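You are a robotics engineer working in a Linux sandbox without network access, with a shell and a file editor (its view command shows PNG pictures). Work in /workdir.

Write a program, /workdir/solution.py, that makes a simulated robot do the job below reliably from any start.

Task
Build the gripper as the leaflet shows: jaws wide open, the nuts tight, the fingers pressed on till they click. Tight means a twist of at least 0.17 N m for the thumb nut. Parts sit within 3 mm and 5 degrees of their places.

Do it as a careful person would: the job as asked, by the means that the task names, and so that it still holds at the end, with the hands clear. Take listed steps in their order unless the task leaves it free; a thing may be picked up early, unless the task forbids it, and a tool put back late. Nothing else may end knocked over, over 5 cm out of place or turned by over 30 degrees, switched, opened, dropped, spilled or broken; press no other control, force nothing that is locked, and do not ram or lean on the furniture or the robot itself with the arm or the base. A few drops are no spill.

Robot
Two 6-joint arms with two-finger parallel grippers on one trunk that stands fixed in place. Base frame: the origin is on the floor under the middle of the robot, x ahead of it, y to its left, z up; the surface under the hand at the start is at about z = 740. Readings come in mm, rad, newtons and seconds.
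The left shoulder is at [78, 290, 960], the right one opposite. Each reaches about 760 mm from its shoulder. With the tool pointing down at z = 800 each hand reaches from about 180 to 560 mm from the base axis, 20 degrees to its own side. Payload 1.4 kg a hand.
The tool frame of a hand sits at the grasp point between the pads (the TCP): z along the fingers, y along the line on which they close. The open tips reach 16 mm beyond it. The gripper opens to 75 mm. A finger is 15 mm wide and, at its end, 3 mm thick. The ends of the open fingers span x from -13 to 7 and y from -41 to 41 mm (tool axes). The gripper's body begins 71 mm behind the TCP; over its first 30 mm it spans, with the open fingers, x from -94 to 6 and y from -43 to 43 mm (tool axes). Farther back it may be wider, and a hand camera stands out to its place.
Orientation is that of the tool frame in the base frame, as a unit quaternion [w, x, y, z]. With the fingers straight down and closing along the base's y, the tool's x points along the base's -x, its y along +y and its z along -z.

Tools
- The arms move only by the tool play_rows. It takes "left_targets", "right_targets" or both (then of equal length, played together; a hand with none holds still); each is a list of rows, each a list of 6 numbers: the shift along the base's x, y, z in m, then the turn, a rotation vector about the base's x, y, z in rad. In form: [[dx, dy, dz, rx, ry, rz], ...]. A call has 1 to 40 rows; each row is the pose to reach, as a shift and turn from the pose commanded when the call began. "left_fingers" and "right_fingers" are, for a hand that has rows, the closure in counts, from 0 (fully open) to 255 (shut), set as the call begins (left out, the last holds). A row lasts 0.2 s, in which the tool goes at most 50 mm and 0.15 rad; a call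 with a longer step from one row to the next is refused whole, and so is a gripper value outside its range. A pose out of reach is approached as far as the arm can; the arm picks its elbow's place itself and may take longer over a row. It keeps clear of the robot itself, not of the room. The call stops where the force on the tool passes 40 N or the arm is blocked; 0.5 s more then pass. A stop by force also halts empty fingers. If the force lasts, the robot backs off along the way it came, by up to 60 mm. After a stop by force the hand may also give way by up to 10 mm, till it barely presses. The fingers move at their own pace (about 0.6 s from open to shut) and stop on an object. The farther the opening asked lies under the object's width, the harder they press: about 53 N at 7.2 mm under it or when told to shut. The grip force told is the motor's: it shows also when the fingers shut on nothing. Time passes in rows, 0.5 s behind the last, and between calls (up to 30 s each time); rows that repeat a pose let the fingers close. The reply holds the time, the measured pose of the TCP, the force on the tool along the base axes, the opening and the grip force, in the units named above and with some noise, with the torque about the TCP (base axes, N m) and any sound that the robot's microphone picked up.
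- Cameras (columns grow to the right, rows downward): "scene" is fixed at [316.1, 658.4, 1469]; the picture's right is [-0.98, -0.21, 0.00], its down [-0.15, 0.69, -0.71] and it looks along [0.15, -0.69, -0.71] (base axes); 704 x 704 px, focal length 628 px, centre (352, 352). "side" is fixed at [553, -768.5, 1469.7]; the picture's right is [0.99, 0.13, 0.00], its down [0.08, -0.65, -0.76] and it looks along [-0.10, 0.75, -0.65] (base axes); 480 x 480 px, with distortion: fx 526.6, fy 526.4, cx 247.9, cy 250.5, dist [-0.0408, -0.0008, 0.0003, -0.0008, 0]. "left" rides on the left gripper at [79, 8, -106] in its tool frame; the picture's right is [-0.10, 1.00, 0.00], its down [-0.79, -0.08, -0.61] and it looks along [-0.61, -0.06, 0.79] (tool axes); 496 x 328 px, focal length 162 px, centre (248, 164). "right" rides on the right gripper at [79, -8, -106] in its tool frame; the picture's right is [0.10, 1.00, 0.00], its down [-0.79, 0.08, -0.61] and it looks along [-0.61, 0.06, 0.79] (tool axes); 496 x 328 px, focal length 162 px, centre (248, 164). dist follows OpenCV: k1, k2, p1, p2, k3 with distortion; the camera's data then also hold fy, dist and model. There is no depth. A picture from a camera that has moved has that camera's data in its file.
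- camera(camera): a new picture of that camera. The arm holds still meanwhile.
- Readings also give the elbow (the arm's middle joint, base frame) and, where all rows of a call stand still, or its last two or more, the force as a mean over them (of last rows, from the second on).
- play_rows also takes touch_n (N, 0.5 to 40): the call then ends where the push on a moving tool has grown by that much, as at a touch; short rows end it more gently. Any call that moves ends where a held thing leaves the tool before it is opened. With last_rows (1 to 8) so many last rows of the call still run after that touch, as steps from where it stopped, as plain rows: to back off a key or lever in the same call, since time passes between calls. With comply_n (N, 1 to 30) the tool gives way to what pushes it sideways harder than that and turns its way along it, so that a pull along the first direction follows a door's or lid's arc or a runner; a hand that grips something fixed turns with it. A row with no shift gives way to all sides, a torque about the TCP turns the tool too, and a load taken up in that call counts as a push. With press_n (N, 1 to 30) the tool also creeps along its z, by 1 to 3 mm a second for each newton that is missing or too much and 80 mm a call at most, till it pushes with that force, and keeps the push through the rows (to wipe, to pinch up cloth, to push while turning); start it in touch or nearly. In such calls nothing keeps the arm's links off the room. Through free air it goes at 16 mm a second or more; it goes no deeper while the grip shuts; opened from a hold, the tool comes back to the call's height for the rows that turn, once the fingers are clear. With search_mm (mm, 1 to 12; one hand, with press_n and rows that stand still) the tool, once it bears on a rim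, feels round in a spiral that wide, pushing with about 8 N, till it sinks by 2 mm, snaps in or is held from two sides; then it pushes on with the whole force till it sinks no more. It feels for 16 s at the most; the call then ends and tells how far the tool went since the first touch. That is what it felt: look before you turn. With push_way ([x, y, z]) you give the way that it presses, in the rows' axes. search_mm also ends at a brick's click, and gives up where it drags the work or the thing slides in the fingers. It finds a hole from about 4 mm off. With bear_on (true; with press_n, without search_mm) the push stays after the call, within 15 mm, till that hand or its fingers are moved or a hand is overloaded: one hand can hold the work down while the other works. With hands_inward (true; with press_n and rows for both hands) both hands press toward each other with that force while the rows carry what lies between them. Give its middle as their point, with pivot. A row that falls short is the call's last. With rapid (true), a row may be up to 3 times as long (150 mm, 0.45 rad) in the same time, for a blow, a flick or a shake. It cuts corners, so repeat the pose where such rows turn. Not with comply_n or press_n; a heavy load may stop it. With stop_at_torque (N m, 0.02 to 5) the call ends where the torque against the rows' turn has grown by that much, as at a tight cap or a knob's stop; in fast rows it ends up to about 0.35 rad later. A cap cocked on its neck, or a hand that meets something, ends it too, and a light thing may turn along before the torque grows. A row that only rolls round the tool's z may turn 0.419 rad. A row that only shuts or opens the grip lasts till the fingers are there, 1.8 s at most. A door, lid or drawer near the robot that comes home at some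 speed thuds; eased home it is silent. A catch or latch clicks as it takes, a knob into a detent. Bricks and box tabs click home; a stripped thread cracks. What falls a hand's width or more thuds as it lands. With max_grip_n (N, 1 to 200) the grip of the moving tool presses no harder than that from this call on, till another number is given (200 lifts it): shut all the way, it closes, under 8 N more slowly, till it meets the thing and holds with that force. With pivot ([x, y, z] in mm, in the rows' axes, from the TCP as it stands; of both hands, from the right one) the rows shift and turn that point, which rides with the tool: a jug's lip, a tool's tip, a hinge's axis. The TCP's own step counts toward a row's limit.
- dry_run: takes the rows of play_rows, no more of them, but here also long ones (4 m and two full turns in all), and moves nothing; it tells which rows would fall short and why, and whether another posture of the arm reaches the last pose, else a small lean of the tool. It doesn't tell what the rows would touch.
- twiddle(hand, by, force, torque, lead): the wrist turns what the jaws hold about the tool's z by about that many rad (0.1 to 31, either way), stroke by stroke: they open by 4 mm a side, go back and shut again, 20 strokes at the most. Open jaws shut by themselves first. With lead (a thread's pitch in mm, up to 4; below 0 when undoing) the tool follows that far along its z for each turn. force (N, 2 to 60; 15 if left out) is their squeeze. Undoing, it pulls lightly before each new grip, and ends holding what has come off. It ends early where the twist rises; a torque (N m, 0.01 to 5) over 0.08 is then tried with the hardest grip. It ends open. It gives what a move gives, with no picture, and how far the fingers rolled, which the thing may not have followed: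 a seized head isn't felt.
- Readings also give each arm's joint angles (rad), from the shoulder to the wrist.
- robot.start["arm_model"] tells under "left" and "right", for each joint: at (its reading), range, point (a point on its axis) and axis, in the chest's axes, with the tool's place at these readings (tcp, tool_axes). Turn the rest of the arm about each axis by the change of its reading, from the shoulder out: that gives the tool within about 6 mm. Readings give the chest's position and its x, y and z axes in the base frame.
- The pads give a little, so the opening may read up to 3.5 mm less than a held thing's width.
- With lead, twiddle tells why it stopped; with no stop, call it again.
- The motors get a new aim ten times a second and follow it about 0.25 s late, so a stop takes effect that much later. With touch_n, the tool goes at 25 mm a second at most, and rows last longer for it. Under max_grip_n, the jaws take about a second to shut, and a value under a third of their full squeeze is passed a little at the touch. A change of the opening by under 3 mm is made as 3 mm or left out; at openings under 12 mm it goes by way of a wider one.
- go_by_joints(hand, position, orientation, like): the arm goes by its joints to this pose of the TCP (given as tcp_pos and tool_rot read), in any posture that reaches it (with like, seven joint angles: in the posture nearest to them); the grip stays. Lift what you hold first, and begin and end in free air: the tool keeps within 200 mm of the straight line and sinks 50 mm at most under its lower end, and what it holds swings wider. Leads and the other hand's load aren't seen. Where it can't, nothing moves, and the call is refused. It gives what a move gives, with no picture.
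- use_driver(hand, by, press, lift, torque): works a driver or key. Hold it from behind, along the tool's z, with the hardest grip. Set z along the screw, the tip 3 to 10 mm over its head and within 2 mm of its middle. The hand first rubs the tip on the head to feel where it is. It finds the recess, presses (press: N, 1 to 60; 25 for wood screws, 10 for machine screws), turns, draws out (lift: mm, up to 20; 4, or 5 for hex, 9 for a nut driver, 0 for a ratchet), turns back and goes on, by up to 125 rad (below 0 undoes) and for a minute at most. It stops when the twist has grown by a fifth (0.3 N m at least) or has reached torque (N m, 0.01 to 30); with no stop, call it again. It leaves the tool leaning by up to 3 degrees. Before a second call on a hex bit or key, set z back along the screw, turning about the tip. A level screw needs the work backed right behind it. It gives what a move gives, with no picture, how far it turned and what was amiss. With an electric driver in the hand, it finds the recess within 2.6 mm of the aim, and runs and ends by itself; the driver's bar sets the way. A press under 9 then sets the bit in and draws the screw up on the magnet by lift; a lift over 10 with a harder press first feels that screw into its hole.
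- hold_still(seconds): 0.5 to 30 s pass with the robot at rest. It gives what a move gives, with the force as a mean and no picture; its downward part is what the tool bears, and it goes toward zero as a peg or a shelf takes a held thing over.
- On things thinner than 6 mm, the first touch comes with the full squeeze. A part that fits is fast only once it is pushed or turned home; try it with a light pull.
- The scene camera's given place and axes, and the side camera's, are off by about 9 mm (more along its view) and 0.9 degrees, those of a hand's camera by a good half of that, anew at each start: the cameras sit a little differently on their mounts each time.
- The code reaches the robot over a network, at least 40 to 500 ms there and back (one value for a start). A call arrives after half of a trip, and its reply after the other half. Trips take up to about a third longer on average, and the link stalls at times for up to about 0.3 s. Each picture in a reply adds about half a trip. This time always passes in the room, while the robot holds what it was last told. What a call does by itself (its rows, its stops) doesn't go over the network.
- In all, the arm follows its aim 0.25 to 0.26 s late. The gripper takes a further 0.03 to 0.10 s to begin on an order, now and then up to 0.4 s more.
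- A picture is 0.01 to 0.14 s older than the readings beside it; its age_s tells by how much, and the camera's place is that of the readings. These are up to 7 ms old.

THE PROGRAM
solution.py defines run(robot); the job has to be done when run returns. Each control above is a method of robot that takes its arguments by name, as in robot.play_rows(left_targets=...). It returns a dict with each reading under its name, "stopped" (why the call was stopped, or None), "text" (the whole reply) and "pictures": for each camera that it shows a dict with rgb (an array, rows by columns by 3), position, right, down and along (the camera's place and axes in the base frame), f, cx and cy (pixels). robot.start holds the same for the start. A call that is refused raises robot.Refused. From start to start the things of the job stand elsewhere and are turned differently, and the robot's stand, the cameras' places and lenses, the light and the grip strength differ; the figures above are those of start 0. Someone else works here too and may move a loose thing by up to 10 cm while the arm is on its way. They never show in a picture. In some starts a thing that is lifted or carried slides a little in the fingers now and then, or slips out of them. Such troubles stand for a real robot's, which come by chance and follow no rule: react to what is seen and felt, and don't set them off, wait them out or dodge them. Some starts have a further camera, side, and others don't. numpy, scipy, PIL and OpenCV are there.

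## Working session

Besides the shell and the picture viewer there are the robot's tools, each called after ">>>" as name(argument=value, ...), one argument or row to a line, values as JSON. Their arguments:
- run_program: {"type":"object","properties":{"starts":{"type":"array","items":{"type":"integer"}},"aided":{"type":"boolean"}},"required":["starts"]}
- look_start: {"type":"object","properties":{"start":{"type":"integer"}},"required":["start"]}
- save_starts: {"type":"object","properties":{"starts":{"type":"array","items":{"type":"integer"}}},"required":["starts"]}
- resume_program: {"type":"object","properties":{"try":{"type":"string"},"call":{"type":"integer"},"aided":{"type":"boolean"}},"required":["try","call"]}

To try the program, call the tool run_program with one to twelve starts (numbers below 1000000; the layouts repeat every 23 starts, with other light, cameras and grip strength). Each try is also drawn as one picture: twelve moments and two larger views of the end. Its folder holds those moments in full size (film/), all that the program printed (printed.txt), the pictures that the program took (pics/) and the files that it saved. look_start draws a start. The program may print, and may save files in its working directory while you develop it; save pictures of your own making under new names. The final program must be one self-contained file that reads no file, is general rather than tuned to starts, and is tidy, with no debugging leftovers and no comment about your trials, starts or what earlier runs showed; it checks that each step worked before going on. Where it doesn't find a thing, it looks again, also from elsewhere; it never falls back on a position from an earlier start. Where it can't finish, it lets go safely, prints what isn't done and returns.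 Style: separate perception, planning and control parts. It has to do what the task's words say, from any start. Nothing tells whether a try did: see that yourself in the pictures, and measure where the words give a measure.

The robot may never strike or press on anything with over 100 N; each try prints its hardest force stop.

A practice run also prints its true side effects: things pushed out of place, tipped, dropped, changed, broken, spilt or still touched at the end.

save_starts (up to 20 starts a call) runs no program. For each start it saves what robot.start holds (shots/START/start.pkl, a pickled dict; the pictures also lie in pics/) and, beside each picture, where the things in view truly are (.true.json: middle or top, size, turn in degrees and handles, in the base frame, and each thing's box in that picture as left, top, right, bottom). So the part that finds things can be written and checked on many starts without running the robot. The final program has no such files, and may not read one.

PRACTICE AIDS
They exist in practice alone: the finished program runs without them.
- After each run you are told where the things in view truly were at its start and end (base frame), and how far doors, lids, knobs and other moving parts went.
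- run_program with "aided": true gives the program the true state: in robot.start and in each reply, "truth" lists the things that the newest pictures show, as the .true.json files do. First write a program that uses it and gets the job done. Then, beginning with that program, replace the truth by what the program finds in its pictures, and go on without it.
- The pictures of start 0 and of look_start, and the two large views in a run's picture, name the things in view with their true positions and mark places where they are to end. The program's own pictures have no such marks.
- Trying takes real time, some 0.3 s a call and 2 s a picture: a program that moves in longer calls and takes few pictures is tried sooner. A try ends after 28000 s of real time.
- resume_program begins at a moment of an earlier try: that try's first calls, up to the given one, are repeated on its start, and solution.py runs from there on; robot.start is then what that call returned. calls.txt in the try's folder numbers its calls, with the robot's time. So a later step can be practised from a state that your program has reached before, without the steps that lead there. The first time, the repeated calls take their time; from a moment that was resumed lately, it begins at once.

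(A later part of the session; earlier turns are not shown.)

```bash
cd /workdir && cat src/35_kinematics.py src/40_vision.py
```

```text
# ======================================================================================
# Kinematics of one arm. `side` is 1 for the left arm and -1 for the right one.
# ======================================================================================

SIDES = {"left": 1, "right": -1}
UPPER_ARM, FOREARM, ELBOW_OFFSET, WRIST = 264.0, 245.0, 60.0, 74.0
TOOL_OFFSET = np.array([44.0, 0.0, 166.3])
JOINT_LOW = np.array([-2.5, -1.53, 0.035, -1.535, -1.53, -2.059])
JOINT_HIGH = np.array([2.5, 2.05, 3.05, 1.535, 1.53, 2.059])
TOOL_DOWN = np.diag([-1.0, 1.0, -1.0])


def shoulder(side):
    return np.array([60.0, 300.0 * side, 960.0])


def forward(side, joints):
    """The tool's pose at six joint angles."""
    swing, lift, elbow, pitch, yaw, roll = joints
    wrist = ((20, 0, 0) + rot_y(lift) @ (0, 0, UPPER_ARM) + rot_y(lift + elbow) @ (-ELBOW_OFFSET, 0, FOREARM)
             + rot_y(lift + elbow + pitch) @ (0, 0, WRIST))
    axes = rot_z(swing) @ rot_y(lift + elbow + pitch) @ rot_x(-yaw) @ rot_z(roll)
    return pose(shoulder(side) + rot_z(swing) @ wrist + axes @ TOOL_OFFSET, axes)


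def backward(side, tools):
    """The joint angles for a tool pose or an array of them; not a number where the arm is too short."""
    axes = tools[..., :3, :3]
    wrist = tools[..., :3, 3] - axes @ TOOL_OFFSET - shoulder(side)
    swing = np.arctan2(wrist[..., 1], wrist[..., 0])
    c, s = np.cos(swing)[..., None], np.sin(swing)[..., None]
    ahead, across = c * axes[..., 0, :] + s * axes[..., 1, :], c * axes[..., 1, :] - s * axes[..., 0, :]
    yaw, roll = np.arcsin(np.clip(across[..., 2], -1, 1)), np.arctan2(across[..., 0], across[..., 1])
    slope = np.arctan2(ahead[..., 2], axes[..., 2, 2]) % (2 * math.pi)
    out = np.hypot(wrist[..., 0], wrist[..., 1]) - 20 - WRIST * np.sin(slope)
    up = wrist[..., 2] - WRIST * np.cos(slope)
    forearm = math.hypot(FOREARM, ELBOW_OFFSET)
    cosine = (out ** 2 + up ** 2 - UPPER_ARM ** 2 - forearm ** 2) / (2 * UPPER_ARM * forearm)
    bend = np.arccos(np.where(np.abs(cosine) <= 1, cosine, np.nan))
    lift = np.arctan2(out, up) - np.arctan2(forearm * np.sin(bend), UPPER_ARM + forearm * np.cos(bend))
    elbow = bend + math.atan2(ELBOW_OFFSET, FOREARM)
    return np.stack([swing, lift, elbow, slope - lift - elbow, yaw, roll], -1)


def leeway(joints):
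    """How far the joints are from their nearest limit, the stretched elbow included; negative if out of reach."""
    room = np.minimum(joints - np.maximum(JOINT_LOW, (-9, -9, 0.3, -9, -9, -9)), JOINT_HIGH - joints).min(-1)
    return np.nan_to_num(room, nan=-1.0)


def displacement(start, end):
    """The shift and the turn, both in base axes, that lead from one pose to another."""
    return np.r_[end[:3, 3] - start[:3, 3], rot_log(end[:3, :3] @ start[:3, :3].T)]


def jacobian(side, joints):
    tool = forward(side, joints)
    return np.array([displacement(tool, forward(side, joints + step)) for step in 1e-4 * np.eye(6)]).T / 1e-4


def tool_at(side, position, tilt=0.0, roll=0.0, lean=0.0):
    """A tool pose that points down, tilted away from the shoulder, leant sideways and rolled about its own axis."""
    away = heading(np.asarray(position) - shoulder(side))
    return pose(position, rot_z(away) @ rot_x(lean) @ rot_y(-tilt) @ TOOL_DOWN @ rot_z(roll))


# ======================================================================================
# Perception, part 1: pictures, and fitting a shape's edges to them.
# ======================================================================================

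# For each coloured material: its hue, the hue's tolerance and the least saturation that tells it from table and plate.
HUES = {"green": (115, 28, 0.16), "yellow": (43, 13, 0.22), "orange": (16, 14, 0.22), "purple": (278, 28, 0.1), "teal": (172, 22, 0.2)}
# Blur makes things look smaller than they are, by about so many pixels all round.
EDGE_BIAS, EDGE_DOUBT = -0.33, 0.15
TABLE_TINT = np.array([0.93, 1.0, 1.04], np.float32)


def camera_pose(data):
    axes = np.array([data["right"], data["down"], data["along"]], float).T
    return pose(data["position"], Rotation.from_matrix(axes).as_matrix())


class Picture:
    """One image with the pose of its camera and a mask of the pixels that the robot's own hand leaves free."""

    def __init__(self, data, camera):
        self.rgb = data["rgb"].astype(np.float32)
        self.f, self.centre = data["f"], np.array([data["cx"], data["cy"]]) - 0.5
        self.camera = camera
        self.free = np.ones(self.rgb.shape[:2], np.uint8)
        self.hand, self._maps = [], {}
        coarse = self.rgb[::4, ::4].reshape(-1, 3) + 1
        bluish = coarse[(coarse[:, 2] > 1.01 * coarse[:, 0]) & (coarse[:, 0] > 0.7 * coarse[:, 2])
                        & (coarse[:, 1] > coarse[:, 0]) & (coarse[:, 1] > 40)]
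        table = np.median(bluish, axis=0) if len(bluish) > 200 else np.median(coarse) * TABLE_TINT
        self.balance = (TABLE_TINT / table).astype(np.float32)

    def project(self, points):
        local = apply(inverse(self.camera), points)
        return self.centre + self.f * local[..., :2] / np.maximum(local[..., 2:], 1e-3)

    def rays(self, pixels):
        flat = (np.asarray(pixels, float) - self.centre) / self.f
        return np.concatenate([flat, np.ones(flat.shape[:-1] + (1,))], -1) @ self.camera[:3, :3].T

    def on_plane(self, pixels, z):
        rays, eye = self.rays(pixels), self.camera[:3, 3]
        return eye + rays * ((z - eye[2]) / np.minimum(rays[..., 2:], -1e-3))

    def usable(self, pixels, border=3):
        height, width = self.free.shape
        u, v = np.clip(pixels[..., 0], -1, width), np.clip(pixels[..., 1], -1, height)
        inside = (u >= border) & (u < width - 1 - border) & (v >= border) & (v < height - 1 - border)
        return inside & (self.free[np.rint(v * inside).astype(int), np.rint(u * inside).astype(int)] > 0)

    def likeness(self, material):
        """How much each pixel looks like the material, from 0 to 1."""
        if material not in self._maps:
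            if "hsv" not in self._maps:
                self._maps["hsv"] = cv2.cvtColor(cv2.GaussianBlur(self.rgb, (0, 0), 0.5) * self.balance, cv2.COLOR_RGB2HSV)
            hue, saturation, value = cv2.split(self._maps["hsv"])
            if material in HUES:
                middle, width, pale = HUES[material]
                away = np.abs((hue - middle + 180) % 360 - 180)
                found = ramp(away, 1.3 * width, 0.7 * width) * ramp(saturation, pale, 1.9 * pale) * ramp(saturation * value, 0.04, 0.1)
            elif material == "table":
                found = ramp(value, 1.5, 1.3) * ramp(value, 0.3, 0.45) * ramp(saturation, 0.32, 0.22)
            else:
                found = ramp(value, 0.62, 0.36) * ramp(saturation * value, 0.16, 0.09)
            self._maps[material] = found.astype(np.float32)
        return self._maps[material]


def lookup(image, pixels):
    """Bilinear samples of an image at an array of pixels (rows x columns x 2)."""
    return cv2.remap(image, pixels.astype(np.float32), None, cv2.INTER_LINEAR, borderMode=cv2.BORDER_REPLICATE)


class Outline:
    """The visible edge samples of some bodies in a picture. Normals point away from the body's own material."""

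    def __init__(self, picture, bodies, others=(), creases=False):
        eye, rows, index = picture.camera[:3, 3], [], []
        for number, (shape, frame) in enumerate(bodies):
            local = shape.outline(apply(inverse(frame), eye))
            rows.append(np.c_[apply(frame, local[:, :3]), local[:, 3:6] @ frame[:3, :3].T, local[:, 6]])
            index.append(np.c_[np.full(len(local), number), np.arange(len(local))])
        rows, index = np.concatenate(rows), np.concatenate(index)
        scene = list(bodies) + list(others) + picture.hand
        keep = picture.usable(picture.project(rows[:, :3])) & (rows[:, 6] != MATERIAL["steel"])
        rows, index = rows[keep], index[keep]
        keep = cast_rays(scene, eye, rows[:, :3] - eye, 0.15)[0] > 1
        rows, index = rows[keep], index[keep]
        pixels = picture.project(rows[:, :3])
        tangents = picture.project(rows[:, :3] + 0.1 * rows[:, 3:6]) - pixels
        stretch = norm(tangents, axis=1) + 1e-9
        normals = np.c_[tangents[:, 1], -tangents[:, 0]] / stretch[:, None]
        sides = np.concatenate([pixels - 0.9 * normals, pixels + 0.9 * normals])
        _, material, facing, _ = cast_rays(scene, eye, picture.rays(sides))
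        material, facing = material.reshape(2, -1), facing.reshape(2, -1, 3)
        own, rim = rows[:, 6].astype(int), rows[:, 6] < 0
        own[rim] = material[0, rim]
        inside = material == own
        normals[inside[1] & ~inside[0]] *= -1
        beyond = np.where(inside[0], material[1], material[0])
        contour = (inside[0] != inside[1]) & ~((own == MATERIAL["dark"]) & (beyond == MATERIAL["gripper"]))
        crease = inside.all(0) & (rim | ((facing[0] * facing[1]).sum(1) < 0.6)) & (own > MATERIAL["dark"])
        plate = own == MATERIAL["plate"]
        crease |= plate & ~rim & (contour | ((facing[0] * facing[1]).sum(1) < 0.6))
        contour &= ~plate
        keep = contour | (crease & creases)
        self.points, self.pixels, self.normals = rows[keep, :3], pixels[keep], normals[keep]
        self.material, self.contour, self.index = own[keep], contour[keep], index[keep]
        self.weight = np.minimum(1, 10 * stretch[keep])

    def __len__(self):
        return len(self.points)

    def _likeness(self, picture, pixels):
        result = np.zeros(pixels.shape[:2], np.float32)
        for material in np.unique(self.material):
            rows = self.material == material
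            result[rows] = lookup(picture.likeness(MATERIALS[material]), pixels[rows])
        return result

    def best_shifts(self, picture, motion, reach, count):
        """The shifts, at most `reach` pixels, after which the material lies just inside the outline and not outside it.

        `motion` tells how each sample moves with a shift (samples x 2 x 2)."""
        stride = 1.0 if reach < 6 else 1.5
        steps = np.arange(-int(reach / stride), int(reach / stride) + 1) * stride
        shifts = np.stack(np.meshgrid(steps, steps), -1).reshape(-1, 2)
        moved, normals = self.pixels[:, None] + (motion @ shifts.T).transpose(0, 2, 1), self.normals[:, None]
        contrast = self._likeness(picture, moved - 1.5 * normals) - self._likeness(picture, moved + 2 * normals)
        weight = self.weight * self.contour
        score = weight @ contrast / (weight.sum() + 1e-6) - 0.04 * (shifts ** 2).sum(1) / reach ** 2
        around = cv2.dilate(np.float32(score).reshape(len(steps), -1), np.ones((3, 3))).ravel()
        peaks = np.flatnonzero((np.float32(score) >= around) & (score >= score.max() - 0.3 * abs(score.max())))
        return shifts[peaks[np.argsort(-score[peaks])[:count]]]

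    def candidates(self, picture, reach):
        """Up to three edges along each sample's normal: their offsets in pixels and their credibility."""
        offsets = np.arange(-reach - 2, reach + 2.01, 0.5)
        line = self.pixels[:, None] + offsets[None, :, None] * self.normals[:, None]
        along = np.c_[-self.normals[:, 1], self.normals[:, 0]][:, None] * 0.7
        profile = (lookup(picture.rgb, line - along) + lookup(picture.rgb, line) + lookup(picture.rgb, line + along)) / 3
        profile = (profile[:, :-2] + 2 * profile[:, 1:-1] + profile[:, 2:]) / 4
        slope = norm(profile[:, 2:] - profile[:, :-2], axis=2)
        left, middle, right = slope[:, 1:-3], slope[:, 2:-2], slope[:, 3:-1]
        like, chroma = self._likeness(picture, line), np.ptp(profile * picture.balance, axis=2) + 0.01
        inner, outer = like[:, 1:-7], like[:, 7:-1]
        farther = self._likeness(picture, line[:, 7:-1] + 1.5 * self.normals[:, None])
        bare = np.minimum(outer, np.maximum(farther, chroma[:, 6:] / chroma[:, :-6]))
        plain = (self.material <= MATERIAL["dark"])[:, None]
        level = profile.sum(2) + 15
        darker = ramp(level[:, 6:] / level[:, :-6], 1.15, 1.7) * (0.3 + 0.7 * inner)
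        fitting = np.where(plain, darker, ramp(inner - bare, 0.1, 0.6))
        fitting = np.where(self.contour[:, None], fitting, 0.5 * np.maximum(inner, outer))
        # Glare and shade can hide the colours, so from close by any edge counts a little.
        floor = 0.35 if reach <= 3 else 0.1
        score = (floor + (1 - floor) * fitting) * ramp(middle, 5, 16) * ((middle >= left) & (middle > right))
        place = offsets[4:-4] + 0.25 * (left - right) / np.minimum(left - 2 * middle + right, -1e-6)
        order = np.argsort(-score, axis=1)[:, :3]
        return np.take_along_axis(place, order, 1), np.take_along_axis(score, order, 1)


def look_at(picture, shape, frame, others):
    """The share of a body that the picture can show, and how much that share looks like the body's material."""
    corners = apply(frame, shape.corners)
    if apply(inverse(picture.camera), corners)[:, 2].min() < 20:
        return 0.0, 0.0
    eye, pixels = picture.camera[:3, 3], picture.project(corners)
    grid = np.stack(np.meshgrid(*np.linspace(pixels.min(0), pixels.max(0), 24).T), -1).reshape(-1, 2)
    grid = grid[cast_rays([(shape, frame)], eye, picture.rays(grid), 1.0)[3] == 0]
    seen = picture.usable(grid) & (cast_rays([(shape, frame)] + list(others) + picture.hand, eye, picture.rays(grid))[3] == 0)
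    if not seen.any():
        return 0.0, 0.0
    return seen.mean(), lookup(picture.likeness(shape.material), grid[seen][None]).mean()


class Fit:
    """Result of `fit_pose`: the pose, its covariance in the pose's own axes, and the share of edges that agree."""

    def __init__(self, frame, covariance, agreement=0.0, samples=0):
        self.pose, self.covariance, self.agreement, self.samples = frame, covariance, agreement, samples

    def good(self, agreement=0.6, samples=12):
        return self.agreement >= agreement and self.samples >= samples


def spread(shift, turn):
    """Covariance of a pose from standard deviations in mm and degrees."""
    return np.diag(np.r_[np.ones(3) * shift, np.ones(3) * np.asarray(turn) * DEG] ** 2)


def pixel_jacobian(picture, frame, points):
    """How the pixels of points that ride on `frame` move with a twist in the frame's axes (points x 2 x 6)."""
    to_camera = inverse(picture.camera) @ frame
    local = apply(inverse(frame), points)
    seen = apply(to_camera, local)
    shift = picture.f / seen[:, 2, None, None] * (to_camera[:2, :3] - (seen[:, :2] / seen[:, 2:])[:, :, None] * to_camera[2, :3])
    return np.concatenate([shift, np.cross(local[:, None], shift)], 2)


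def refine_pose(picture, bodies, frame, start, prior, others, reaches):
    for reach in reaches:
        outline = Outline(picture, [(shape, frame @ offset) for shape, offset in bodies], others, creases=reach <= 2)
        if len(outline) < 6:
            return Fit(start, np.linalg.inv(prior)[:6, :6])
        places, scores = outline.candidates(picture, reach)
        jacobian = np.c_[np.einsum("nij,ni->nj", pixel_jacobian(picture, frame, outline.points), outline.normals), outline.contour]
        drift, step, rows = np.r_[untwist(inverse(start) @ frame), -EDGE_BIAS], np.zeros(7), np.arange(len(outline))
        trust = 4.0 / (1 + len(outline) / 350)
        for width in np.r_[np.geomspace(0.7 * reach, 0.45, 7), 0.45]:
            misses = places - (jacobian @ step)[:, None]
            votes = scores / (1 + (misses / width) ** 2) ** 2
            best = votes.argmax(1)
            weight = votes[rows, best] * outline.weight * trust
            information = prior + jacobian.T @ (jacobian * weight[:, None])
            step = np.linalg.solve(information, jacobian.T @ (weight * places[rows, best]) - prior @ drift)
        frame = frame @ twist(step[:6])
    agrees = ((np.abs(misses) < 0.8) & (scores > 0.25)).any(1)[outline.contour]
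    return Fit(frame, np.linalg.inv(information)[:6, :6], agrees.mean() if len(agrees) else 0.0, len(agrees))


def fit_pose(picture, bodies, frame, covariance, others=(), search=0.0, reaches=(4, 2), tries=1):
    """Move `frame`, on which the (shape, pose) `bodies` ride, until their edges lie on the picture's.

    With `search`, the fit starts from the `tries` best places within so many pixels."""
    prior, seeds = np.linalg.inv(block_diag(covariance, EDGE_DOUBT ** 2)), [frame]
    if search:
        outline = Outline(picture, [(shape, frame @ offset) for shape, offset in bodies], others)
        if len(outline) >= 6:
            jacobian = pixel_jacobian(picture, frame, outline.points)[..., :3]
            mean = jacobian.mean(0)
            gain = covariance[:3, :3] @ mean.T @ np.linalg.inv(mean @ covariance[:3, :3] @ mean.T + 0.25 * np.eye(2))
            seeds = [frame @ pose(gain @ shift) for shift in outline.best_shifts(picture, jacobian @ gain, search, tries)]
    return max((refine_pose(picture, bodies, seed, frame, prior, others, reaches) for seed in seeds), key=lambda fit: fit.agreement)
```

```bash
cd /workdir && cat src/45_detect.py src/50_world.py
```

```text
# ======================================================================================
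# Perception, part 2: finding things in a picture without knowing where they are.
# ======================================================================================

WORK_AREA = ((150, 900), (-720, 720))
COARSEST = 2.4  # mm per pixel


def paint(picture, bodies, corner=(0, 0), size=None):
    """An image of the bodies' materials (0 elsewhere), drawn from the lowest solid to the highest."""
    image = np.zeros(picture.free.shape if size is None else size[::-1], np.uint8)
    solids = [(apply(frame, corners), material) for shape, frame in bodies for corners, material in shape.solids
              if apply(inverse(picture.camera) @ frame, corners)[:, 2].max() > 0]
    for corners, material in sorted(solids, key=lambda solid: solid[0][:, 2].max()):
        pixels = np.clip(picture.project(corners) - corner, -2000, 2000)
        cv2.fillConvexPoly(image, cv2.convexHull(np.rint(16 * pixels).astype(np.int32)), int(material), cv2.LINE_8, 4)
    return image


def grown(mask, pixels):
    return cv2.dilate(mask, cv2.getStructuringElement(cv2.MORPH_ELLIPSE, (2 * pixels + 1,) * 2))


def crop(image, corner, size):
    return cv2.warpAffine(image, np.float32([[1, 0, -corner[0]], [0, 1, -corner[1]]]), tuple(int(n) for n in size), flags=cv2.INTER_NEAREST)


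def slide(picture, open_area, bodies, frame, reach):
    """Slide the bodies over the table, by at most `reach` pixels, to where their colours are. Gives score and pose."""
    placed = [(shape, frame @ offset) for shape, offset in bodies]
    pixels = np.concatenate([picture.project(apply(at, shape.corners)) for shape, at in placed])
    corner = np.floor(pixels.min(0)).astype(int)
    size = np.ceil(pixels.max(0)).astype(int) - corner + 1
    if size.max() > 600:
        return -np.inf, frame
    labels = paint(picture, placed, corner, tuple(size))
    window, score = (corner - reach, size + 2 * reach), 0
    for material in np.unique(labels[labels > MATERIAL["steel"]]):
        if material == MATERIAL["plate"]:
            votes = -0.5 * crop(picture.likeness("dark"), *window)
        else:
            votes = 2 * crop(picture.likeness(MATERIALS[material]), *window) - 1
        score = score + cv2.matchTemplate(votes * crop(open_area, *window), np.float32(labels == material), cv2.TM_CCORR)
    _, best, _, place = cv2.minMaxLoc(score)
    middle = apply(placed[0][1], placed[0][0].middle)
    moved = picture.on_plane(picture.project(middle) + place - reach, middle[2])
    return best, shifted(frame, moved - middle)


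def blobs(picture, material, open_area, smallest, largest):
    """Patches of a material on the table, with an area between two bounds in square mm: (place, pixels, radius)."""
    mask = np.uint8(picture.likeness(material) * open_area > 0.5)
    count, labels, stats, centres = cv2.connectedComponentsWithStats(mask)
    found = []
    for index in 1 + np.flatnonzero(stats[1:, cv2.CC_STAT_AREA] >= 12):
        place = picture.on_plane(centres[index], TABLE_Z + 10)
        depth = apply(inverse(picture.camera), place)[2]
        area = stats[index, cv2.CC_STAT_AREA] * (depth / picture.f) ** 2
        if smallest < area < largest and depth < COARSEST * picture.f and all(low < value < high for value, (low, high) in zip(place, WORK_AREA)):
            found.append((place, stats[index, cv2.CC_STAT_AREA], int(stats[index, 2:4].max() / 2)))
    return sorted(found, key=lambda blob: -blob[1])


def on_table(frame, shift, height, tilt, turn):
    """Covariance, in the frame's own axes, of a thing that lies on the table."""
    axes = np.kron(np.eye(2), frame[:3, :3].T)
    return axes @ spread((shift, shift, height), (tilt, tilt, turn)) @ axes.T


def stands_on_table(picture, bodies):
    """Whether the table, and not the leaflet with its drawings of the same parts, is seen around the bodies."""
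    mask = np.uint8(paint(picture, bodies) > 0)
    ring = (grown(mask, 5) > grown(mask, 2)) & (picture.free > 0)
    return ring.any() and np.mean(picture.likeness("table")[ring]) > 0.45


def find_parts(picture, known, kinds):
    """The loose parts that the picture shows besides the `known` bodies: a list of (kind, fit)."""
    found = []
    open_area = np.float32(grown(paint(picture, known + picture.hand), 2) == 0)
    for material in dict.fromkeys(SHAPES[kind].material for kind in kinds):
        tried = []
        while True:
            patches = [blob for blob in blobs(picture, material, open_area, 130, 2600 if material == "dark" else 9000)
                       if all(norm(blob[0] - place) > 4 for place in tried)]
            if not patches:
                break
            place, pixels, radius = patches[0]
            tried.append(place)
            guesses = []
            for kind in (kind for kind in kinds if SHAPES[kind].material == material):
                for index, (lying, period) in enumerate(RESTS[kind]):
                    turns = np.arange(0, period - 0.01, (15 if period > 1 else 7.5) * DEG) if period else [0]
                    slid = [slide(picture, open_area, [(SHAPES[kind], np.eye(4))], pose((*place[:2], 0), rot_z(turn)) @ lying, radius)
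                            for turn in turns]
                    guesses += [(score, kind, index, frame) for score, frame in sorted(slid, key=lambda g: -g[0])[:2]]
            guesses.sort(key=lambda guess: -guess[0])
            fits = []
            for score, kind, index, frame in guesses[:6]:
                if score > max(0.2 * pixels, 0.6 * guesses[0][0]):
                    turn = 8 if RESTS[kind][index][1] else 0.01
                    fit = fit_pose(picture, [(SHAPES[kind], np.eye(4))], frame, on_table(frame, 6, 2.5, 0.7, turn), known, reaches=(4, 3, 2))
                    usual = index in USUAL_RESTS.get(kind, (0,))
                    fits.append((fit.agreement + 0.3 * score / guesses[0][0] + 0.15 * usual, kind, fit))
            if fits:
                _, kind, fit = max(fits, key=lambda entry: entry[0])
                body = [(SHAPES[kind], fit.pose)]
                if fit.good(0.75 if material == "dark" else 0.55) and look_at(picture, *body[0], ())[0] > 0.7 and stands_on_table(picture, body):
                    found.append((kind, fit))
                    open_area *= grown(paint(picture, body), 2) == 0
    return found


def find_palm(picture, assembly, others=(), near=None):
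    """Search for the palm with the parts that are on it, near a pose or anywhere."""
    open_area = np.float32(grown(paint(picture, picture.hand), 2) == 0)
    if near is None:
        places = [place for place, _, _ in blobs(picture, "dark", open_area, 500, 3500)]
        seeds = [pose((*place[:2], TABLE_Z), rot_z(turn * DEG)) @ pose((-52, 0, 0)) for place in places for turn in range(0, 360, 12)]
        reach, doubt = 15, (3, 1)
    else:
        seeds = [raised(near, height) @ pose(rotation=rot_z(turn * DEG)) for turn in range(-42, 43, 6) for height in (-10, 10)]
        reach, doubt = 130, (12, 3.5)
    guesses = []
    for seed in seeds:
        pixels = int(min(100, reach * picture.f / norm(seed[:3, 3] - picture.camera[:3, 3])))
        guesses.append(slide(picture, open_area, assembly, seed, pixels))
    guesses.sort(key=lambda guess: -guess[0])
    fits = [fit_pose(picture, assembly, frame, on_table(frame, 10, *doubt, 6), others, search=8, reaches=(8, 6, 4, 3, 2)) for _, frame in guesses[:6]]
    return max(fits, key=lambda fit: fit.agreement * (fit.samples > 60), default=Fit(np.eye(4), None))


# ======================================================================================
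# Perception, part 3: what is known of the table, and how far off the arms' readings are.
# ======================================================================================

ARM_ERRORS = np.r_[np.array([15, 15, 15, 40, 40, 40]) / 1000, 3, 3, 3, np.ones(3) * 1.5 * DEG]
ARM_NOISE = np.r_[np.array([1.2, 1.2, 1.2, 2, 2, 2]) / 1000, 0.25, 0.25, 0.25, np.ones(3) * 0.1 * DEG]


def fit_mount(arm):
    """Find the true place of a hand's camera from its view of the hand's own jaws."""
    data = arm.robot.camera(camera=arm.name)["pictures"][arm.name]
    picture, bodies = Picture(data, arm.mount), hand_bodies(arm.side, arm.opening)
    axes = np.eye(6)
    axes[:3, :3], axes[:3, 3:] = arm.mount[:3, :3], np.cross(np.eye(3), arm.mount[:3, 3])
    prior = axes @ spread((3, 3, 6), 0.35) @ axes.T
    tries = [fit_pose(picture, bodies, pose(arm.mount[:3, 2] * depth), prior, search=16, reaches=(8, 5, 3)) for depth in range(-12, 13, 6)]
    fit = fit_pose(picture, bodies, max(tries, key=lambda fit: fit.agreement).pose, prior, reaches=(3, 3))
    log("mount", arm.name, fit.agreement, untwist(fit.pose) * (1, 1, 1, 57, 57, 57))
    return inverse(fit.pose) @ arm.mount


class Calibration:
    """A Kalman filter over the palm's place on the table (x, y, turn) and the errors of both arms."""

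    def __init__(self, arms):
        self.slices = {arm: slice(3 + 12 * i, 15 + 12 * i) for i, arm in enumerate(arms)}
        self.state = np.zeros(3 + 12 * len(arms))
        self.covariance = np.diag(np.r_[np.zeros(3), np.tile(ARM_ERRORS, len(arms))] ** 2)

    def palm(self, state=None):
        x, y, turn = (self.state if state is None else state)[:3]
        return pose((x, y, TABLE_Z), rot_z(turn))

    def move_palm(self, frame):
        """Take the palm to be at about this pose, with no trust in it."""
        self.state[:3] = *frame[:2, 3], heading(frame[:, 0])
        self.covariance[:3], self.covariance[:, :3] = 0, 0
        self.unsettle(40)

    def unsettle(self, shift):
        """The palm may have been pushed by about so many mm."""
        self.covariance[:3, :3] += np.diag([shift, shift, shift / 80]) ** 2

    def update(self, arm, seen, covariance):
        """Take in the palm's pose in the frame of the arm's camera."""
        def miss(state):
            return untwist(inverse(arm.tool(state[self.slices[arm]]) @ arm.mount @ seen) @ self.palm(state))

        state = self.state
        for _ in range(2):
            now = miss(state)
            slope = np.array([miss(state + step) - now for step in 1e-4 * np.eye(len(state))]).T / 1e-4
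            wobble = slope[:, self.slices[arm]] * ARM_NOISE
            total = slope @ self.covariance @ slope.T + wobble @ wobble.T + 4 * covariance
            gain = self.covariance @ slope.T @ np.linalg.inv(total)
            news = now + slope @ (self.state - state)
            state = self.state - gain @ news
        surprise = news @ np.linalg.solve(total, news)
        if surprise < 40:
            self.state, self.covariance = state, self.covariance - gain @ slope @ self.covariance
            for each, part in self.slices.items():
                each.errors = state[part]
        return surprise


class Part:
    """A part of the kit. Its pose is in the base frame while it is loose, and in the palm's once it is fitted."""

    def __init__(self, kind, frame):
        self.kind, self.pose, self.shape = kind, frame, SHAPES[kind]
        self.missed, self.fast = False, kind not in ("nut", "finger", "pad")

    def middle(self):
        return apply(self.pose, self.shape.middle)

    def rest(self):
        """The index of the way in which it lies, and the turn of its own frame with which it lies so."""
        def unlike(index, turn):
            lying = RESTS[self.kind][index][0]
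            tilt = norm((self.pose @ turn)[2, :3] - lying[2, :3])
            return round(tilt + abs(apply(lying, self.shape.middle)[2] - self.middle()[2]) / 100, 3)

        return min(itertools.product(range(len(RESTS[self.kind])), SYMMETRIES[self.kind]), key=lambda pair: unlike(*pair))

    def lay(self, frame):
        """Take it to lie on the table as near to this pose as it can."""
        self.pose = frame
        index, turn = self.rest()
        lying = RESTS[self.kind][index][0] @ inverse(turn)
        self.pose = pose((*self.middle()[:2], 0), rot_z(heading((frame @ inverse(lying))[:, 0]))) @ lying
        return self


class World:
    def __init__(self, arms):
        self.calibration = Calibration(arms)
        self.loose, self.fitted, self.stand = [], [], None

    @property
    def palm(self):
        return self.calibration.palm()

    def assembly(self, kinds=tuple(SHAPES)):
        return [(PALM, np.eye(4))] + [(part.shape, part.pose) for part in self.fitted if part.kind in kinds]

    def bodies(self, without=None):
        palm = self.palm
        built = [(PALM, palm)] + [(part.shape, palm @ part.pose) for part in self.fitted if part is not without]
        return (built * (without is None or without.kind != "palm") + [(part.shape, part.pose) for part in self.loose if part is not without]
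                + [(STAND, self.stand)] * (self.stand is not None))

    def open_places(self, kind):
        """The places for a kind of part, in the palm's frame, that are still empty."""
        if kind in BEARERS:
            bearer, offset = BEARERS[kind]
            places = [part.pose @ offset for part in self.fitted if part.kind == bearer]
        else:
            places = PLACES[kind]
        return [place for place in places if all(part.kind != kind or gap(part.pose, place) > 20 for part in self.fitted)]

    def see_palm(self, arm, picture, others=()):
        """The palm's pose as this picture shows it, or None. It also refines the calibration."""
        def hidden_by(frame, firm):
            return list(others) + [(part.shape, frame @ part.pose) for part in self.fitted if part.kind not in firm]

        palm, firm = self.palm, ("wheel", "keeper")
        fit = fit_pose(picture, self.assembly(firm), palm, spread(3, 1), hidden_by(palm, firm), search=10, reaches=(5, 3, 2), tries=2)
        if not fit.good(0.72, 50):
            found = find_palm(picture, self.assembly(), others, near=palm).pose
            fit = max(fit, fit_pose(picture, self.assembly(firm), found, spread(3, 1), hidden_by(found, firm)), key=lambda fit: fit.agreement)
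        if not fit.good(0.62, 50):
            return None
        fit = fit_pose(picture, self.assembly(firm[:1]), fit.pose, spread(1.5, 0.7), hidden_by(fit.pose, firm[:1]), reaches=(2, 2))
        seen = inverse(picture.camera) @ fit.pose
        if self.calibration.update(arm, seen, fit.covariance) >= 40:
            self.calibration.move_palm(fit.pose)
            self.calibration.update(arm, seen, fit.covariance)
        picture.camera, picture.hand = arm.tool() @ arm.mount, hand_bodies(arm.side, arm.opening, arm.tool())
        log("palm", arm.name, round(fit.agreement, 2), fit.samples, untwist(inverse(self.palm) @ picture.camera @ seen) * (1, 1, 1, 57, 57, 57))
        return picture.camera @ seen

    def see_lying(self, picture, part, others):
        """Fit a loose part near its known place; None unless it is there."""
        index, _ = part.rest()
        scale = picture.f / max(apply(inverse(picture.camera), part.middle())[2], 1)
        others = self.bodies(part) + list(others)
        if scale < 1 / COARSEST or look_at(picture, part.shape, part.pose, others)[0] < 0.5:
            return None
        doubt = on_table(part.pose, 10, 5 if part.kind == "keeper" else 2, 0.5, 8 if RESTS[part.kind][index][1] else 0.01)
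        fit = fit_pose(picture, [(part.shape, np.eye(4))], part.pose, doubt, others, search=min(24, 22 * scale), reaches=(6, 4, 2), tries=3)
        part.missed = not fit.good(0.6) or look_at(picture, part.shape, fit.pose, others)[1] < 0.3
        if part.missed:
            log("missed", part.kind, part.middle(), fit.agreement, fit.samples, look_at(picture, part.shape, fit.pose, others))
            return None
        if part.kind == "keeper" and index == 1 and self.stand is not None:
            self.stand = shifted(self.stand, (fit.pose - part.pose)[:3, 3] * (1, 1, 0))
        part.lay(fit.pose)
        return fit

    def see_loose(self, picture, others=()):
        """Bring the loose parts up to date with a picture. Gives the fits of the known parts that it shows."""
        fits = {part: self.see_lying(picture, part, others) for part in self.loose}
        for kinds in ([kind for kind in COUNTS if kind != "pad"], ["pad"]):
            known = [body for body in self.bodies() if not any(part.missed and body[1] is part.pose for part in self.loose)]
            for kind, fit in find_parts(picture, known + [(PALM_SURROUND, self.palm)] + list(others), kinds):
                self.add(Part(kind, fit.pose).lay(fit.pose), fits)
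            self.place_stand()
        return fits

    def add(self, new, fits):
        """Take in a part that was found; it replaces one of its kind that cannot be where it was thought to be."""
        kin = [part for part in self.loose if part.kind == new.kind]
        complete = len(kin) + sum(part.kind == new.kind for part in self.fitted) >= COUNTS[new.kind]
        doubtful = [part for part in kin if part in fits and not fits[part] and (gap(part.pose, new.pose) < 30 or complete and part.missed)]
        log("found", new.kind, new.rest()[0], new.middle(), len(doubtful))
        if doubtful:
            self.loose.remove(min(doubtful, key=lambda part: gap(part.pose, new.pose)))
        self.loose.append(new)

    def place_stand(self):
        """The stand is under the two keepers as long as they lie side by side."""
        keepers = [part for part in self.loose if part.kind == "keeper"]
        if len(keepers) == 2 and abs(gap(keepers[0].pose, keepers[1].pose) - 2 * STAND_OFFSET) < 6:
            across = keepers[1].middle() - keepers[0].middle()
            self.stand = pose((*(keepers[0].middle() + across / 2)[:2], TABLE_Z), rot_z(heading(across) + math.pi / 2))
            for keeper in keepers:
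                keeper.pose[2, 3] = TABLE_Z + STAND_HEIGHT

    def see_fitted(self, picture, palm, part, others=(), slack=1.0):
        """Fit a part on the palm near its known place; the fit's pose is in the palm's frame."""
        doubt = {"pinion": spread(0.15 * slack, (0.1, 0.1, 8)), "rack": spread((3, 0.4 * slack, 0.2 * slack), (0.3, 0.2, 0.3)),
                 "finger": spread((2, 0.7 * slack, 0.7 * slack), slack)}.get(part.kind, spread(0.4 * slack, 0.4 * slack))
        others = [(PALM, palm)] + [(each.shape, palm @ each.pose) for each in self.fitted if each is not part] + list(others)
        fit = fit_pose(picture, [(part.shape, np.eye(4))], palm @ part.pose, doubt, others,
                       search=14 * (part.kind == "rack"), reaches=(4, 3, 2), tries=3)
        fit.share, fit.likeness = look_at(picture, part.shape, fit.pose, others)
        fit.pose = inverse(palm) @ fit.pose
        log("fitted", part.kind, fit.agreement, fit.samples, fit.share, fit.likeness, untwist(inverse(part.pose) @ fit.pose) * (1, 1, 1, 57, 57, 57))
        return fit

    def slide_rack(self, rack, x):
        """A rack's place with the tenon end `x` nearer to its stop than in the middle; what it bears moves along."""
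        side = np.sign(rack.pose[1, 3])
        offset = np.array([side * x - rack.pose[0, 3], 0, 0])
        for part in self.fitted:
            if part is rack or part.kind in BEARERS and part.pose[0, 3] * side > 0:
                part.pose = shifted(part.pose, offset)


def travel_of(rack):
    """How far out a rack in the palm's frame is; the jaws are wide open at RACK_STOP."""
    return rack[0, 3] * np.sign(rack[1, 3])
```

```bash
cd /workdir && cat src/55_plan.py
```

```text
# ======================================================================================
# Planning: grips, free space, and the way of a part from where it lies to where it goes.
# ======================================================================================

PAD_CENTRE, JAW_TIP = np.array([-0.5, 0.0, 10.5]), np.array([1.25, 0.0, 15.6])
HOVER = 50.0


def box_points(*ranges, spacing=16.0):
    """Points on the surface of a box."""
    axes = [np.linspace(low, high, 2 + int((high - low) / spacing)) for low, high in ranges]
    grid = np.array(list(itertools.product(*axes)))
    return grid[((grid == grid.min(0)) | (grid == grid.max(0))).any(1)]


JAW_POINTS = JAWS[1].edges[::2, :3]
JAW_POINTS = np.r_[JAW_POINTS[JAW_POINTS[:, 2] > -50], JAWS[1].corners]
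BODY_POINTS = np.concatenate([box_points((-30, 6), (-50, 50), (-70, -63)), box_points((-94, 6), (-43, 43), (-101, -71)),
                              box_points((-94, 6), (-52, 52), (-230, -101), spacing=30)])
CAMERA_POINTS = 17 * np.array([p / norm(p) for p in box_points((-1, 1), (-1, 1), (-1, 1), spacing=1.5)]) + (84, 0, -112)


def jaw_points(opening):
    return np.r_[JAW_POINTS + (0, opening / 2, 0), JAW_POINTS * (1, -1, 1) - (0, opening / 2, 0)]


def body_points(side):
    return np.r_[BODY_POINTS, CAMERA_POINTS + (0, 8 * side, 0)]


class Terrain:
    """A map of the heights of some bodies over the table, one cell a millimetre."""

    ORIGIN, SIZE = np.array([0.0, -800.0]), (1000, 1600)

    def __init__(self, bodies):
        heights = np.zeros(self.SIZE, np.uint8)
        for corners in sorted((apply(frame, corners) for shape, frame in bodies for corners, _ in shape.solids), key=lambda c: c[:, 2].max()):
            cells = np.rint(16 * (corners[:, :2] - self.ORIGIN)[:, ::-1]).astype(np.int32)
            cv2.fillConvexPoly(heights, cv2.convexHull(cells), int(np.clip(2 * (corners[:, 2].max() - TABLE_Z), 0, 255)), cv2.LINE_8, 4)
        self._grown = {0: heights}

    def room(self, places):
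        """The distance from each place on the table to the nearest body."""
        cells = np.rint(places - self.ORIGIN).astype(int)
        return cv2.distanceTransform(np.uint8(self._grown[0] == 0), cv2.DIST_L2, 5)[cells[:, 0], cells[:, 1]]

    def clearance(self, tools, points, margin):
        """For each tool pose: the least height of the points over what lies within `margin` of them."""
        if margin not in self._grown:
            self._grown[margin] = grown(self._grown[0], margin)
        places = (tools[:, :3].astype(np.float32) @ np.c_[points, np.ones(len(points))].T.astype(np.float32))
        x, y = (np.clip(places[:, i] - self.ORIGIN[i] + 0.5, 0, self.SIZE[i] - 1).astype(int) for i in (0, 1))
        return (places[:, 2] - TABLE_Z - 0.5 * self._grown[margin][x, y]).min(1)


class Grip:
    """A way to hold a part: the tool's pose in the part's frame, the width between the jaws, and a cost."""

    def __init__(self, tool, width, cost):
        self.tool, self.width, self.cost = tool, width, cost


def make_grips(kind, holds):
    """All the ways of approach that keep the hand off the part.

    A hold is a point, a closing direction, a width, a cost, and the height in the part's frame down to which the jaws
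    reach (None: the middle of the pads comes to the point)."""
    grips, outline = [], SHAPES[kind].edges[:, :3]
    for point, closing, width, cost, floor in holds:
        for sign, pitch in itertools.product((1, -1), range(-180, 180, 5) if floor is None else range(-55, 56, 5)):
            across = sign * np.array(closing, float)
            axes = np.array([np.cross(across, -UP), across, -UP]).T @ rot_y(pitch * DEG)
            tool = pose(point - axes @ PAD_CENTRE, axes)
            if floor is not None:
                tool = raised(tool, floor - apply(tool, JAW_POINTS)[:, 2].min())
            x, y, z = apply(inverse(tool), outline).T
            levels, outside = (-62, -8.8, 4, 15.6), np.abs(y) - width / 2
            in_jaw = ((z < 16.5) & (x < 7) & (x > np.interp(z, levels, (-61, -24, -16, -4.5)))
                      & (outside > 0.7) & (outside < np.interp(z, levels, (38, 17, 15, 13))))
            if z.min() > -58 and not in_jaw.any():
                grips.append(Grip(tool, width, cost))
    return grips


X_AXIS, Y_AXIS = (1, 0, 0), (0, 1, 0)
GRIPS = {kind: make_grips(kind, holds) for kind, holds in {
    "palm": [((0, 0, 19), rot_z(turn * DEG)[1], 8, 0, DECK + 2) for turn in range(0, 180, 15)],
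    "wheel": [((0, 0, 6), Y_AXIS, 20, 0, 0), ((0, 0, 6), Y_AXIS, 20, 4, None)],
    "pinion": [((0, 0, 6), rot_z(15 * DEG)[1], 34, 0, 0)],
    "rack": [((-46, 0, 20), Y_AXIS, 9.6, 0, 15), ((-46, 0, 27), X_AXIS, 11.6, 1, 23)] + [((x, 0, 6), Y_AXIS, 24, 2, 0) for x in (-14.5, 9, 32.5)],
    "keeper": [((x, 0, 3), Y_AXIS, 31, abs(x) / 10, -2.5) for x in (0, -15, 15)],
    "nut": [((0, 0, 9), Y_AXIS, 24, 0, 0), ((0, 0, 9), Y_AXIS, 24, 4, None)],
    "finger": [((0, -8, 12), X_AXIS, 20, 0, 5), ((0, 12, 50), Y_AXIS, 16, 1, None), ((0, 0, 10), Y_AXIS, 42, 2, None)],
    "pad": [((0, 0, 14), closing, width, cost, floor) for closing, width in ((X_AXIS, 20), (Y_AXIS, 24)) for cost, floor in ((0, 0), (4, None))],
}.items()}

# How far the hand may tilt while it fits a part, and while it takes one from the table or leaves one there.
FITTING_TILT = {kind: angle * DEG for kind, angle in dict(wheel=30, pinion=30, rack=20, keeper=20, nut=1, finger=10, pad=10).items()}
TABLE_TILT = 55 * DEG
# Up to this distance from its shoulder a hand that points straight down can roll through its whole range.
TURNING_REACH = 482.0


def room_to_trunk(tools):
    """How far the wrist, the camera and the hand stay ahead of where they could meet the robot's own body."""
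    points = np.array([(-44, 0, -166, 1), (79, 0, -106, 1), (0, 0, 0, 1), (-94, 0, -90, 1)])
    return (tools[..., 0, :] @ points.T - (207, 190, 202, 222)).min(-1)


def posture_costs(arm, tools):
    """How awkward each tool pose is for the arm, down there and hovering above; infinite if out of reach."""
    above = tools.copy()
    above[..., 2, 3] += HOVER
    joints = arm.solve(tools)
    room = np.minimum(leeway(joints), leeway(arm.solve(above)))
    costs = 3 * ramp(room, 0.35, 0.05) ** 2 + 0.1 * joints[..., 5] ** 2 + 0.5 * joints[..., 4] ** 2
    return np.where((room > 0.05) & (room_to_trunk(tools) > 0), costs + ramp(room_to_trunk(tools), 20, 0), np.inf)


def grip_costs(arm, terrain, frames, grips, gape, steepest, give=0.0):
    """The cost of each grip (columns) on a part at each pose (rows), with the jaws open by `gape` beyond its width."""
    tools = np.array(frames)[:, None] @ np.array([grip.tool for grip in grips])[None]
    tilt = np.arccos(np.clip(-tools[..., 2, 2], -1, 1))
    costs = np.full(tilt.shape, np.inf)
    level = (tilt < steepest + 0.02) & (np.abs(tools[..., 2, 1]) < 0.15)
    costs[level] = posture_costs(arm, tools[level]) + (tilt[level] / (25 * DEG)) ** 2
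    widths = np.array([grip.width for grip in grips])
    for width in set(widths):
        chosen = np.isfinite(costs) & (widths == width)
        jaws = jaw_points(width + gape)
        tight, roomy = (terrain.clearance(tools[chosen], jaws, margin) for margin in (1, 4))
        body = terrain.clearance(tools[chosen], body_points(arm.side), 10)
        costs[chosen] += np.where((tight > -0.6 - give) & (body > 3), 1.5 * ramp(roomy, -0.6, -3) + 2 * ramp(body, 15, 4), np.inf)
    return costs


class Move:
    """One arm takes a part, with its frame taken as `start`, by a grip and brings it to a goal."""

    def __init__(self, cost, arm=None, grip=None, start=None, goal=None):
        self.cost, self.arm, self.grip, self.start, self.goal = cost, arm, grip, start, goal


class Goals:
    """Poses to which a part may be brought, the cost of going on from each, and how far the hand may tilt there."""

    def __init__(self, poses, steepest=TABLE_TILT, costs=0.0, final=False):
        self.poses, self.steepest, self.costs, self.final = np.array(poses), steepest, np.reshape(costs, (-1, 1)), final

    def leaving_costs(self, arm, terrain, kind, grips):
        costs = grip_costs(arm, terrain, self.poses, grips, 6, self.steepest, 2.5 * (kind == "keeper")) + self.costs
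        if self.final and kind == "nut":
            costs[norm(self.poses[:, :2, 3] - shoulder(arm.side)[:2], axis=1) > TURNING_REACH] = np.inf
        return costs


def move_costs(arm, terrain, kind, starts, goals):
    """The cost of taking the part at each start (rows) with each grip (columns) to the best goal, and each grip's best goal."""
    grips = GRIPS[kind]
    leaving = goals.leaving_costs(arm, terrain, kind, grips)
    usable = np.flatnonzero(np.isfinite(leaving).any(0))
    totals = np.full((len(starts), len(grips)), np.inf)
    if len(usable):
        totals[:, usable] = grip_costs(arm, terrain, starts, [grips[i] for i in usable], 12, TABLE_TILT)
    return totals + leaving.min(0) + [grip.cost for grip in grips], leaving.argmin(0)


def best_move(arms, terrain, part, goals):
    """The cheapest move by one of the arms that brings the part to one of the goals, or None."""
    best, starts = Move(np.inf), [part.pose @ turn for turn in SYMMETRIES[part.kind]]
    for arm in arms:
        totals, goal = move_costs(arm, terrain, part.kind, starts, goals)
        start, grip = np.unravel_index(totals.argmin(), totals.shape)
        if totals[start, grip] < best.cost:
            best = Move(totals[start, grip], arm, GRIPS[part.kind][grip], starts[start], goals.poses[goal[grip]])
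    return best if best.arm else None


RELAY_PLACES = [(440, 300), (440, -300), (390, 170), (390, -170), (470, 0)]


def elbow_room(kind):
    return norm(SHAPES[kind].high - SHAPES[kind].low) / 2 + 20


def resting_places(terrain, kind, rests):
    """Poses in which a part could be left on free spots of the table; each row holds poses that look the same."""
    grid = np.array(list(itertools.product(range(260, 561, 15), range(-520, 521, 15))))
    grid = grid[terrain.room(grid) > elbow_room(kind)]
    spots = {tuple(grid[norm(grid - wish, axis=1).argmin()]) for wish in RELAY_PLACES if len(grid)}
    copies = SYMMETRIES[kind][::max(1, len(SYMMETRIES[kind]) // 4)]
    return np.array([[pose((*spot, 0)) @ turn @ RESTS[kind][index][0] @ copy for copy in copies]
                     for spot in sorted(spots) for turn in turns(18) for index in rests]).reshape(-1, len(copies), 4, 4)


def stages(arms, terrain, kind, seats):
    """The goals for a part, nearest to its seat first: the seats, places one move before them, places two moves before them."""
    goals = Goals([seat @ turn for seat in seats for turn in SYMMETRIES[kind]], FITTING_TILT[kind], final=True)
    yield goals
    for rests in ([0], range(1 if kind == "keeper" else len(RESTS[kind]))):
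        places = resting_places(terrain, kind, rests)
        poses = places.reshape(-1, 4, 4)
        onward = np.min([move_costs(arm, terrain, kind, poses, goals)[0].min(1) for arm in arms], 0)
        onward = np.repeat(onward.reshape(places.shape[:2]).min(1), places.shape[1])
        if not np.isfinite(onward).any():
            return
        goals = Goals(poses[np.isfinite(onward)], costs=2 * onward[np.isfinite(onward)])
        yield goals


class Drag:
    """The shut jaws come down at `tool`, behind or on a part that no grip reaches, and draw it along by `shift`."""

    def __init__(self, cost, arm=None, tool=None, shift=None):
        self.cost, self.arm, self.tool, self.shift = cost, arm, tool, shift


def plan_drag(arms, terrain, part, length=66.0):
    best, middle, own = Drag(np.inf), part.middle(), Terrain([(part.shape, part.pose)])
    outline, top = part.shape.edges[:, :3], apply(part.pose, part.shape.corners)[:, 2].max()
    angles = np.array(list(itertools.product(range(10, 71, 4), range(-105, 106, 35)))) * DEG
    for arm, swerve in itertools.product(arms, np.array([0, -20, 20, -40, 40]) * DEG):
        way = rot_z(heading(shoulder(arm.side) - middle) + swerve)[:, 0]
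        if terrain.clearance(np.array([shifted(part.pose, way * far) for far in np.linspace(20, length, 5)]), outline, 4).min() < -3:
            continue
        ahead, aside, _ = ((apply(part.pose, outline) - middle) @ rot_z(heading(way))).T
        extent = -ahead[np.abs(aside) < 4].min()
        for behind in np.arange(0, extent + 16, 3):
            tip = np.r_[(middle - way * behind)[:2], top + 30]
            tools = np.array([tool_at(arm.side, tip, *each) @ pose(-JAW_TIP) for each in angles])
            drop = own.clearance(tools, jaw_points(0), 1)
            tools[:, 2, 3] -= drop
            ends = tools.copy()
            ends[:, :3, 3] += way * length
            free = np.all([terrain.clearance(at, points, margin) > least for at in (tools, ends)
                           for points, margin, least in ((jaw_points(0), 4, -1), (body_points(arm.side), 10, 6))], 0)
            hook = np.clip(drop - 30, 0, 8)
            costs = posture_costs(arm, tools) + posture_costs(arm, ends) + angles[:, 0] + 3 * abs(swerve) + behind / 20
            costs = np.where(free, costs - hook / 2 + max(0, extent - behind) / 3, np.inf)
            if costs.min() < best.cost:
                best = Drag(costs.min(), arm, tools[costs.argmin()], way * length)
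    return best if best.arm else None


def sites(world):
    """Poses of the palm at which a hand can work straight down on all of it, best first, each with the parts in its way."""
    poses = [world.palm] + [pose((x, y, TABLE_Z), rot_z(turn * DEG))
                            for x, y, turn in itertools.product(range(315, 421, 15), range(-200, 201, 20), range(0, 180, 15))]
    poses = np.array(poses)
    spots = poses[:, :2] @ np.array([(x, y, 0, 1) for x, y in STUDS + [(-55, -18), (55, 18)]]).T
    reached = sum(norm(spots - shoulder(side)[:2, None], axis=1) < TURNING_REACH - 12 for side in (1, -1)) * (spots[:, 0] > 280)
    costs = np.where(reached > 0, 0.6 * (2 - reached), np.inf).sum(1) + norm(poses[:, :2, 3] - (345, 0), axis=1) / 200

    def in_the_way(shape, frame, margin):
        local = (apply(frame, shape.edges[::3, :3])[None] - poses[:, None, :3, 3]) @ poses[:, :3, :3]
        return (np.abs(local[..., :2]) < PALM.high[:2] + margin).all(2).any(1)

    blocking = np.array([in_the_way(part.shape, part.pose, 18) for part in world.loose]).reshape(-1, len(poses))
    blocking[:, 0] = False
    costs += 2 * blocking.sum(0) + 2 * (np.arange(len(poses)) > 0)
    if world.stand is not None:
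        costs[1:][in_the_way(STAND, world.stand, 45)[1:]] = np.inf
    for index in np.argsort(costs)[:np.isfinite(costs).sum()]:
        yield poses[index], [part for part, blocks in zip(world.loose, blocking[:, index]) if blocks]


def transit(arm, terrain, goal, load=np.zeros((0, 3))):
    """A joint path to `goal`, arched by the shoulder as much as the hand and its load need to stay clear."""
    points = np.r_[jaw_points(arm.opening)[::3], body_points(arm.side), load]
    start, change = arm.joints, goal - arm.joints
    way = displacement(arm.place_of(start), arm.place_of(goal))
    count = 2 + int(max(norm(way[:3]) / 38, norm(way[3:]) / 0.12, np.abs(change).max() / 0.12))
    shares = np.linspace(0, 1, count + 3)
    ends = terrain.clearance(np.array([arm.place_of(start), arm.place_of(goal)]), points, 15).min()
    for arch in np.arange(0, 0.6, 0.06):
        path = start + change * ramp(shares, 0.1 * (arch > 0), 1 - 0.1 * (arch > 0))[:, None]
        path[:, 1] -= arch * ramp(np.minimum(shares, 1 - shares), 0, 0.25)
        if terrain.clearance(np.array([arm.place_of(joints) for joints in path]), points, 15).min() > min(20, ends - 2):
            break
    return list(path[1:])


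def viewpoint(arm, terrain, point, distance, tilt=0.0, roll=0.0, lean=0.0):
    """The tool pose nearest to the wished angles from which the camera has `point` well in view."""
    sight = arm.mount[:3, 3] + distance * np.array([-0.3, 0, 0.954])
    angles = np.array(list(itertools.product(range(-20, 61, 10), range(-100, 101, 20), (-20, 0, 20)))) * DEG
    tools = np.array([tool_at(arm.side, point, *each) @ pose(-sight) for each in angles])
    costs = posture_costs(arm, tools) + (((angles - (tilt, roll, lean)) / (0.25, 0.5, 0.2)) ** 2).sum(1)
    costs[terrain.clearance(tools, np.r_[jaw_points(arm.opening), body_points(arm.side)], 20) < 30] = np.inf
    return tools[costs.argmin()] if np.isfinite(costs.min()) else None
```

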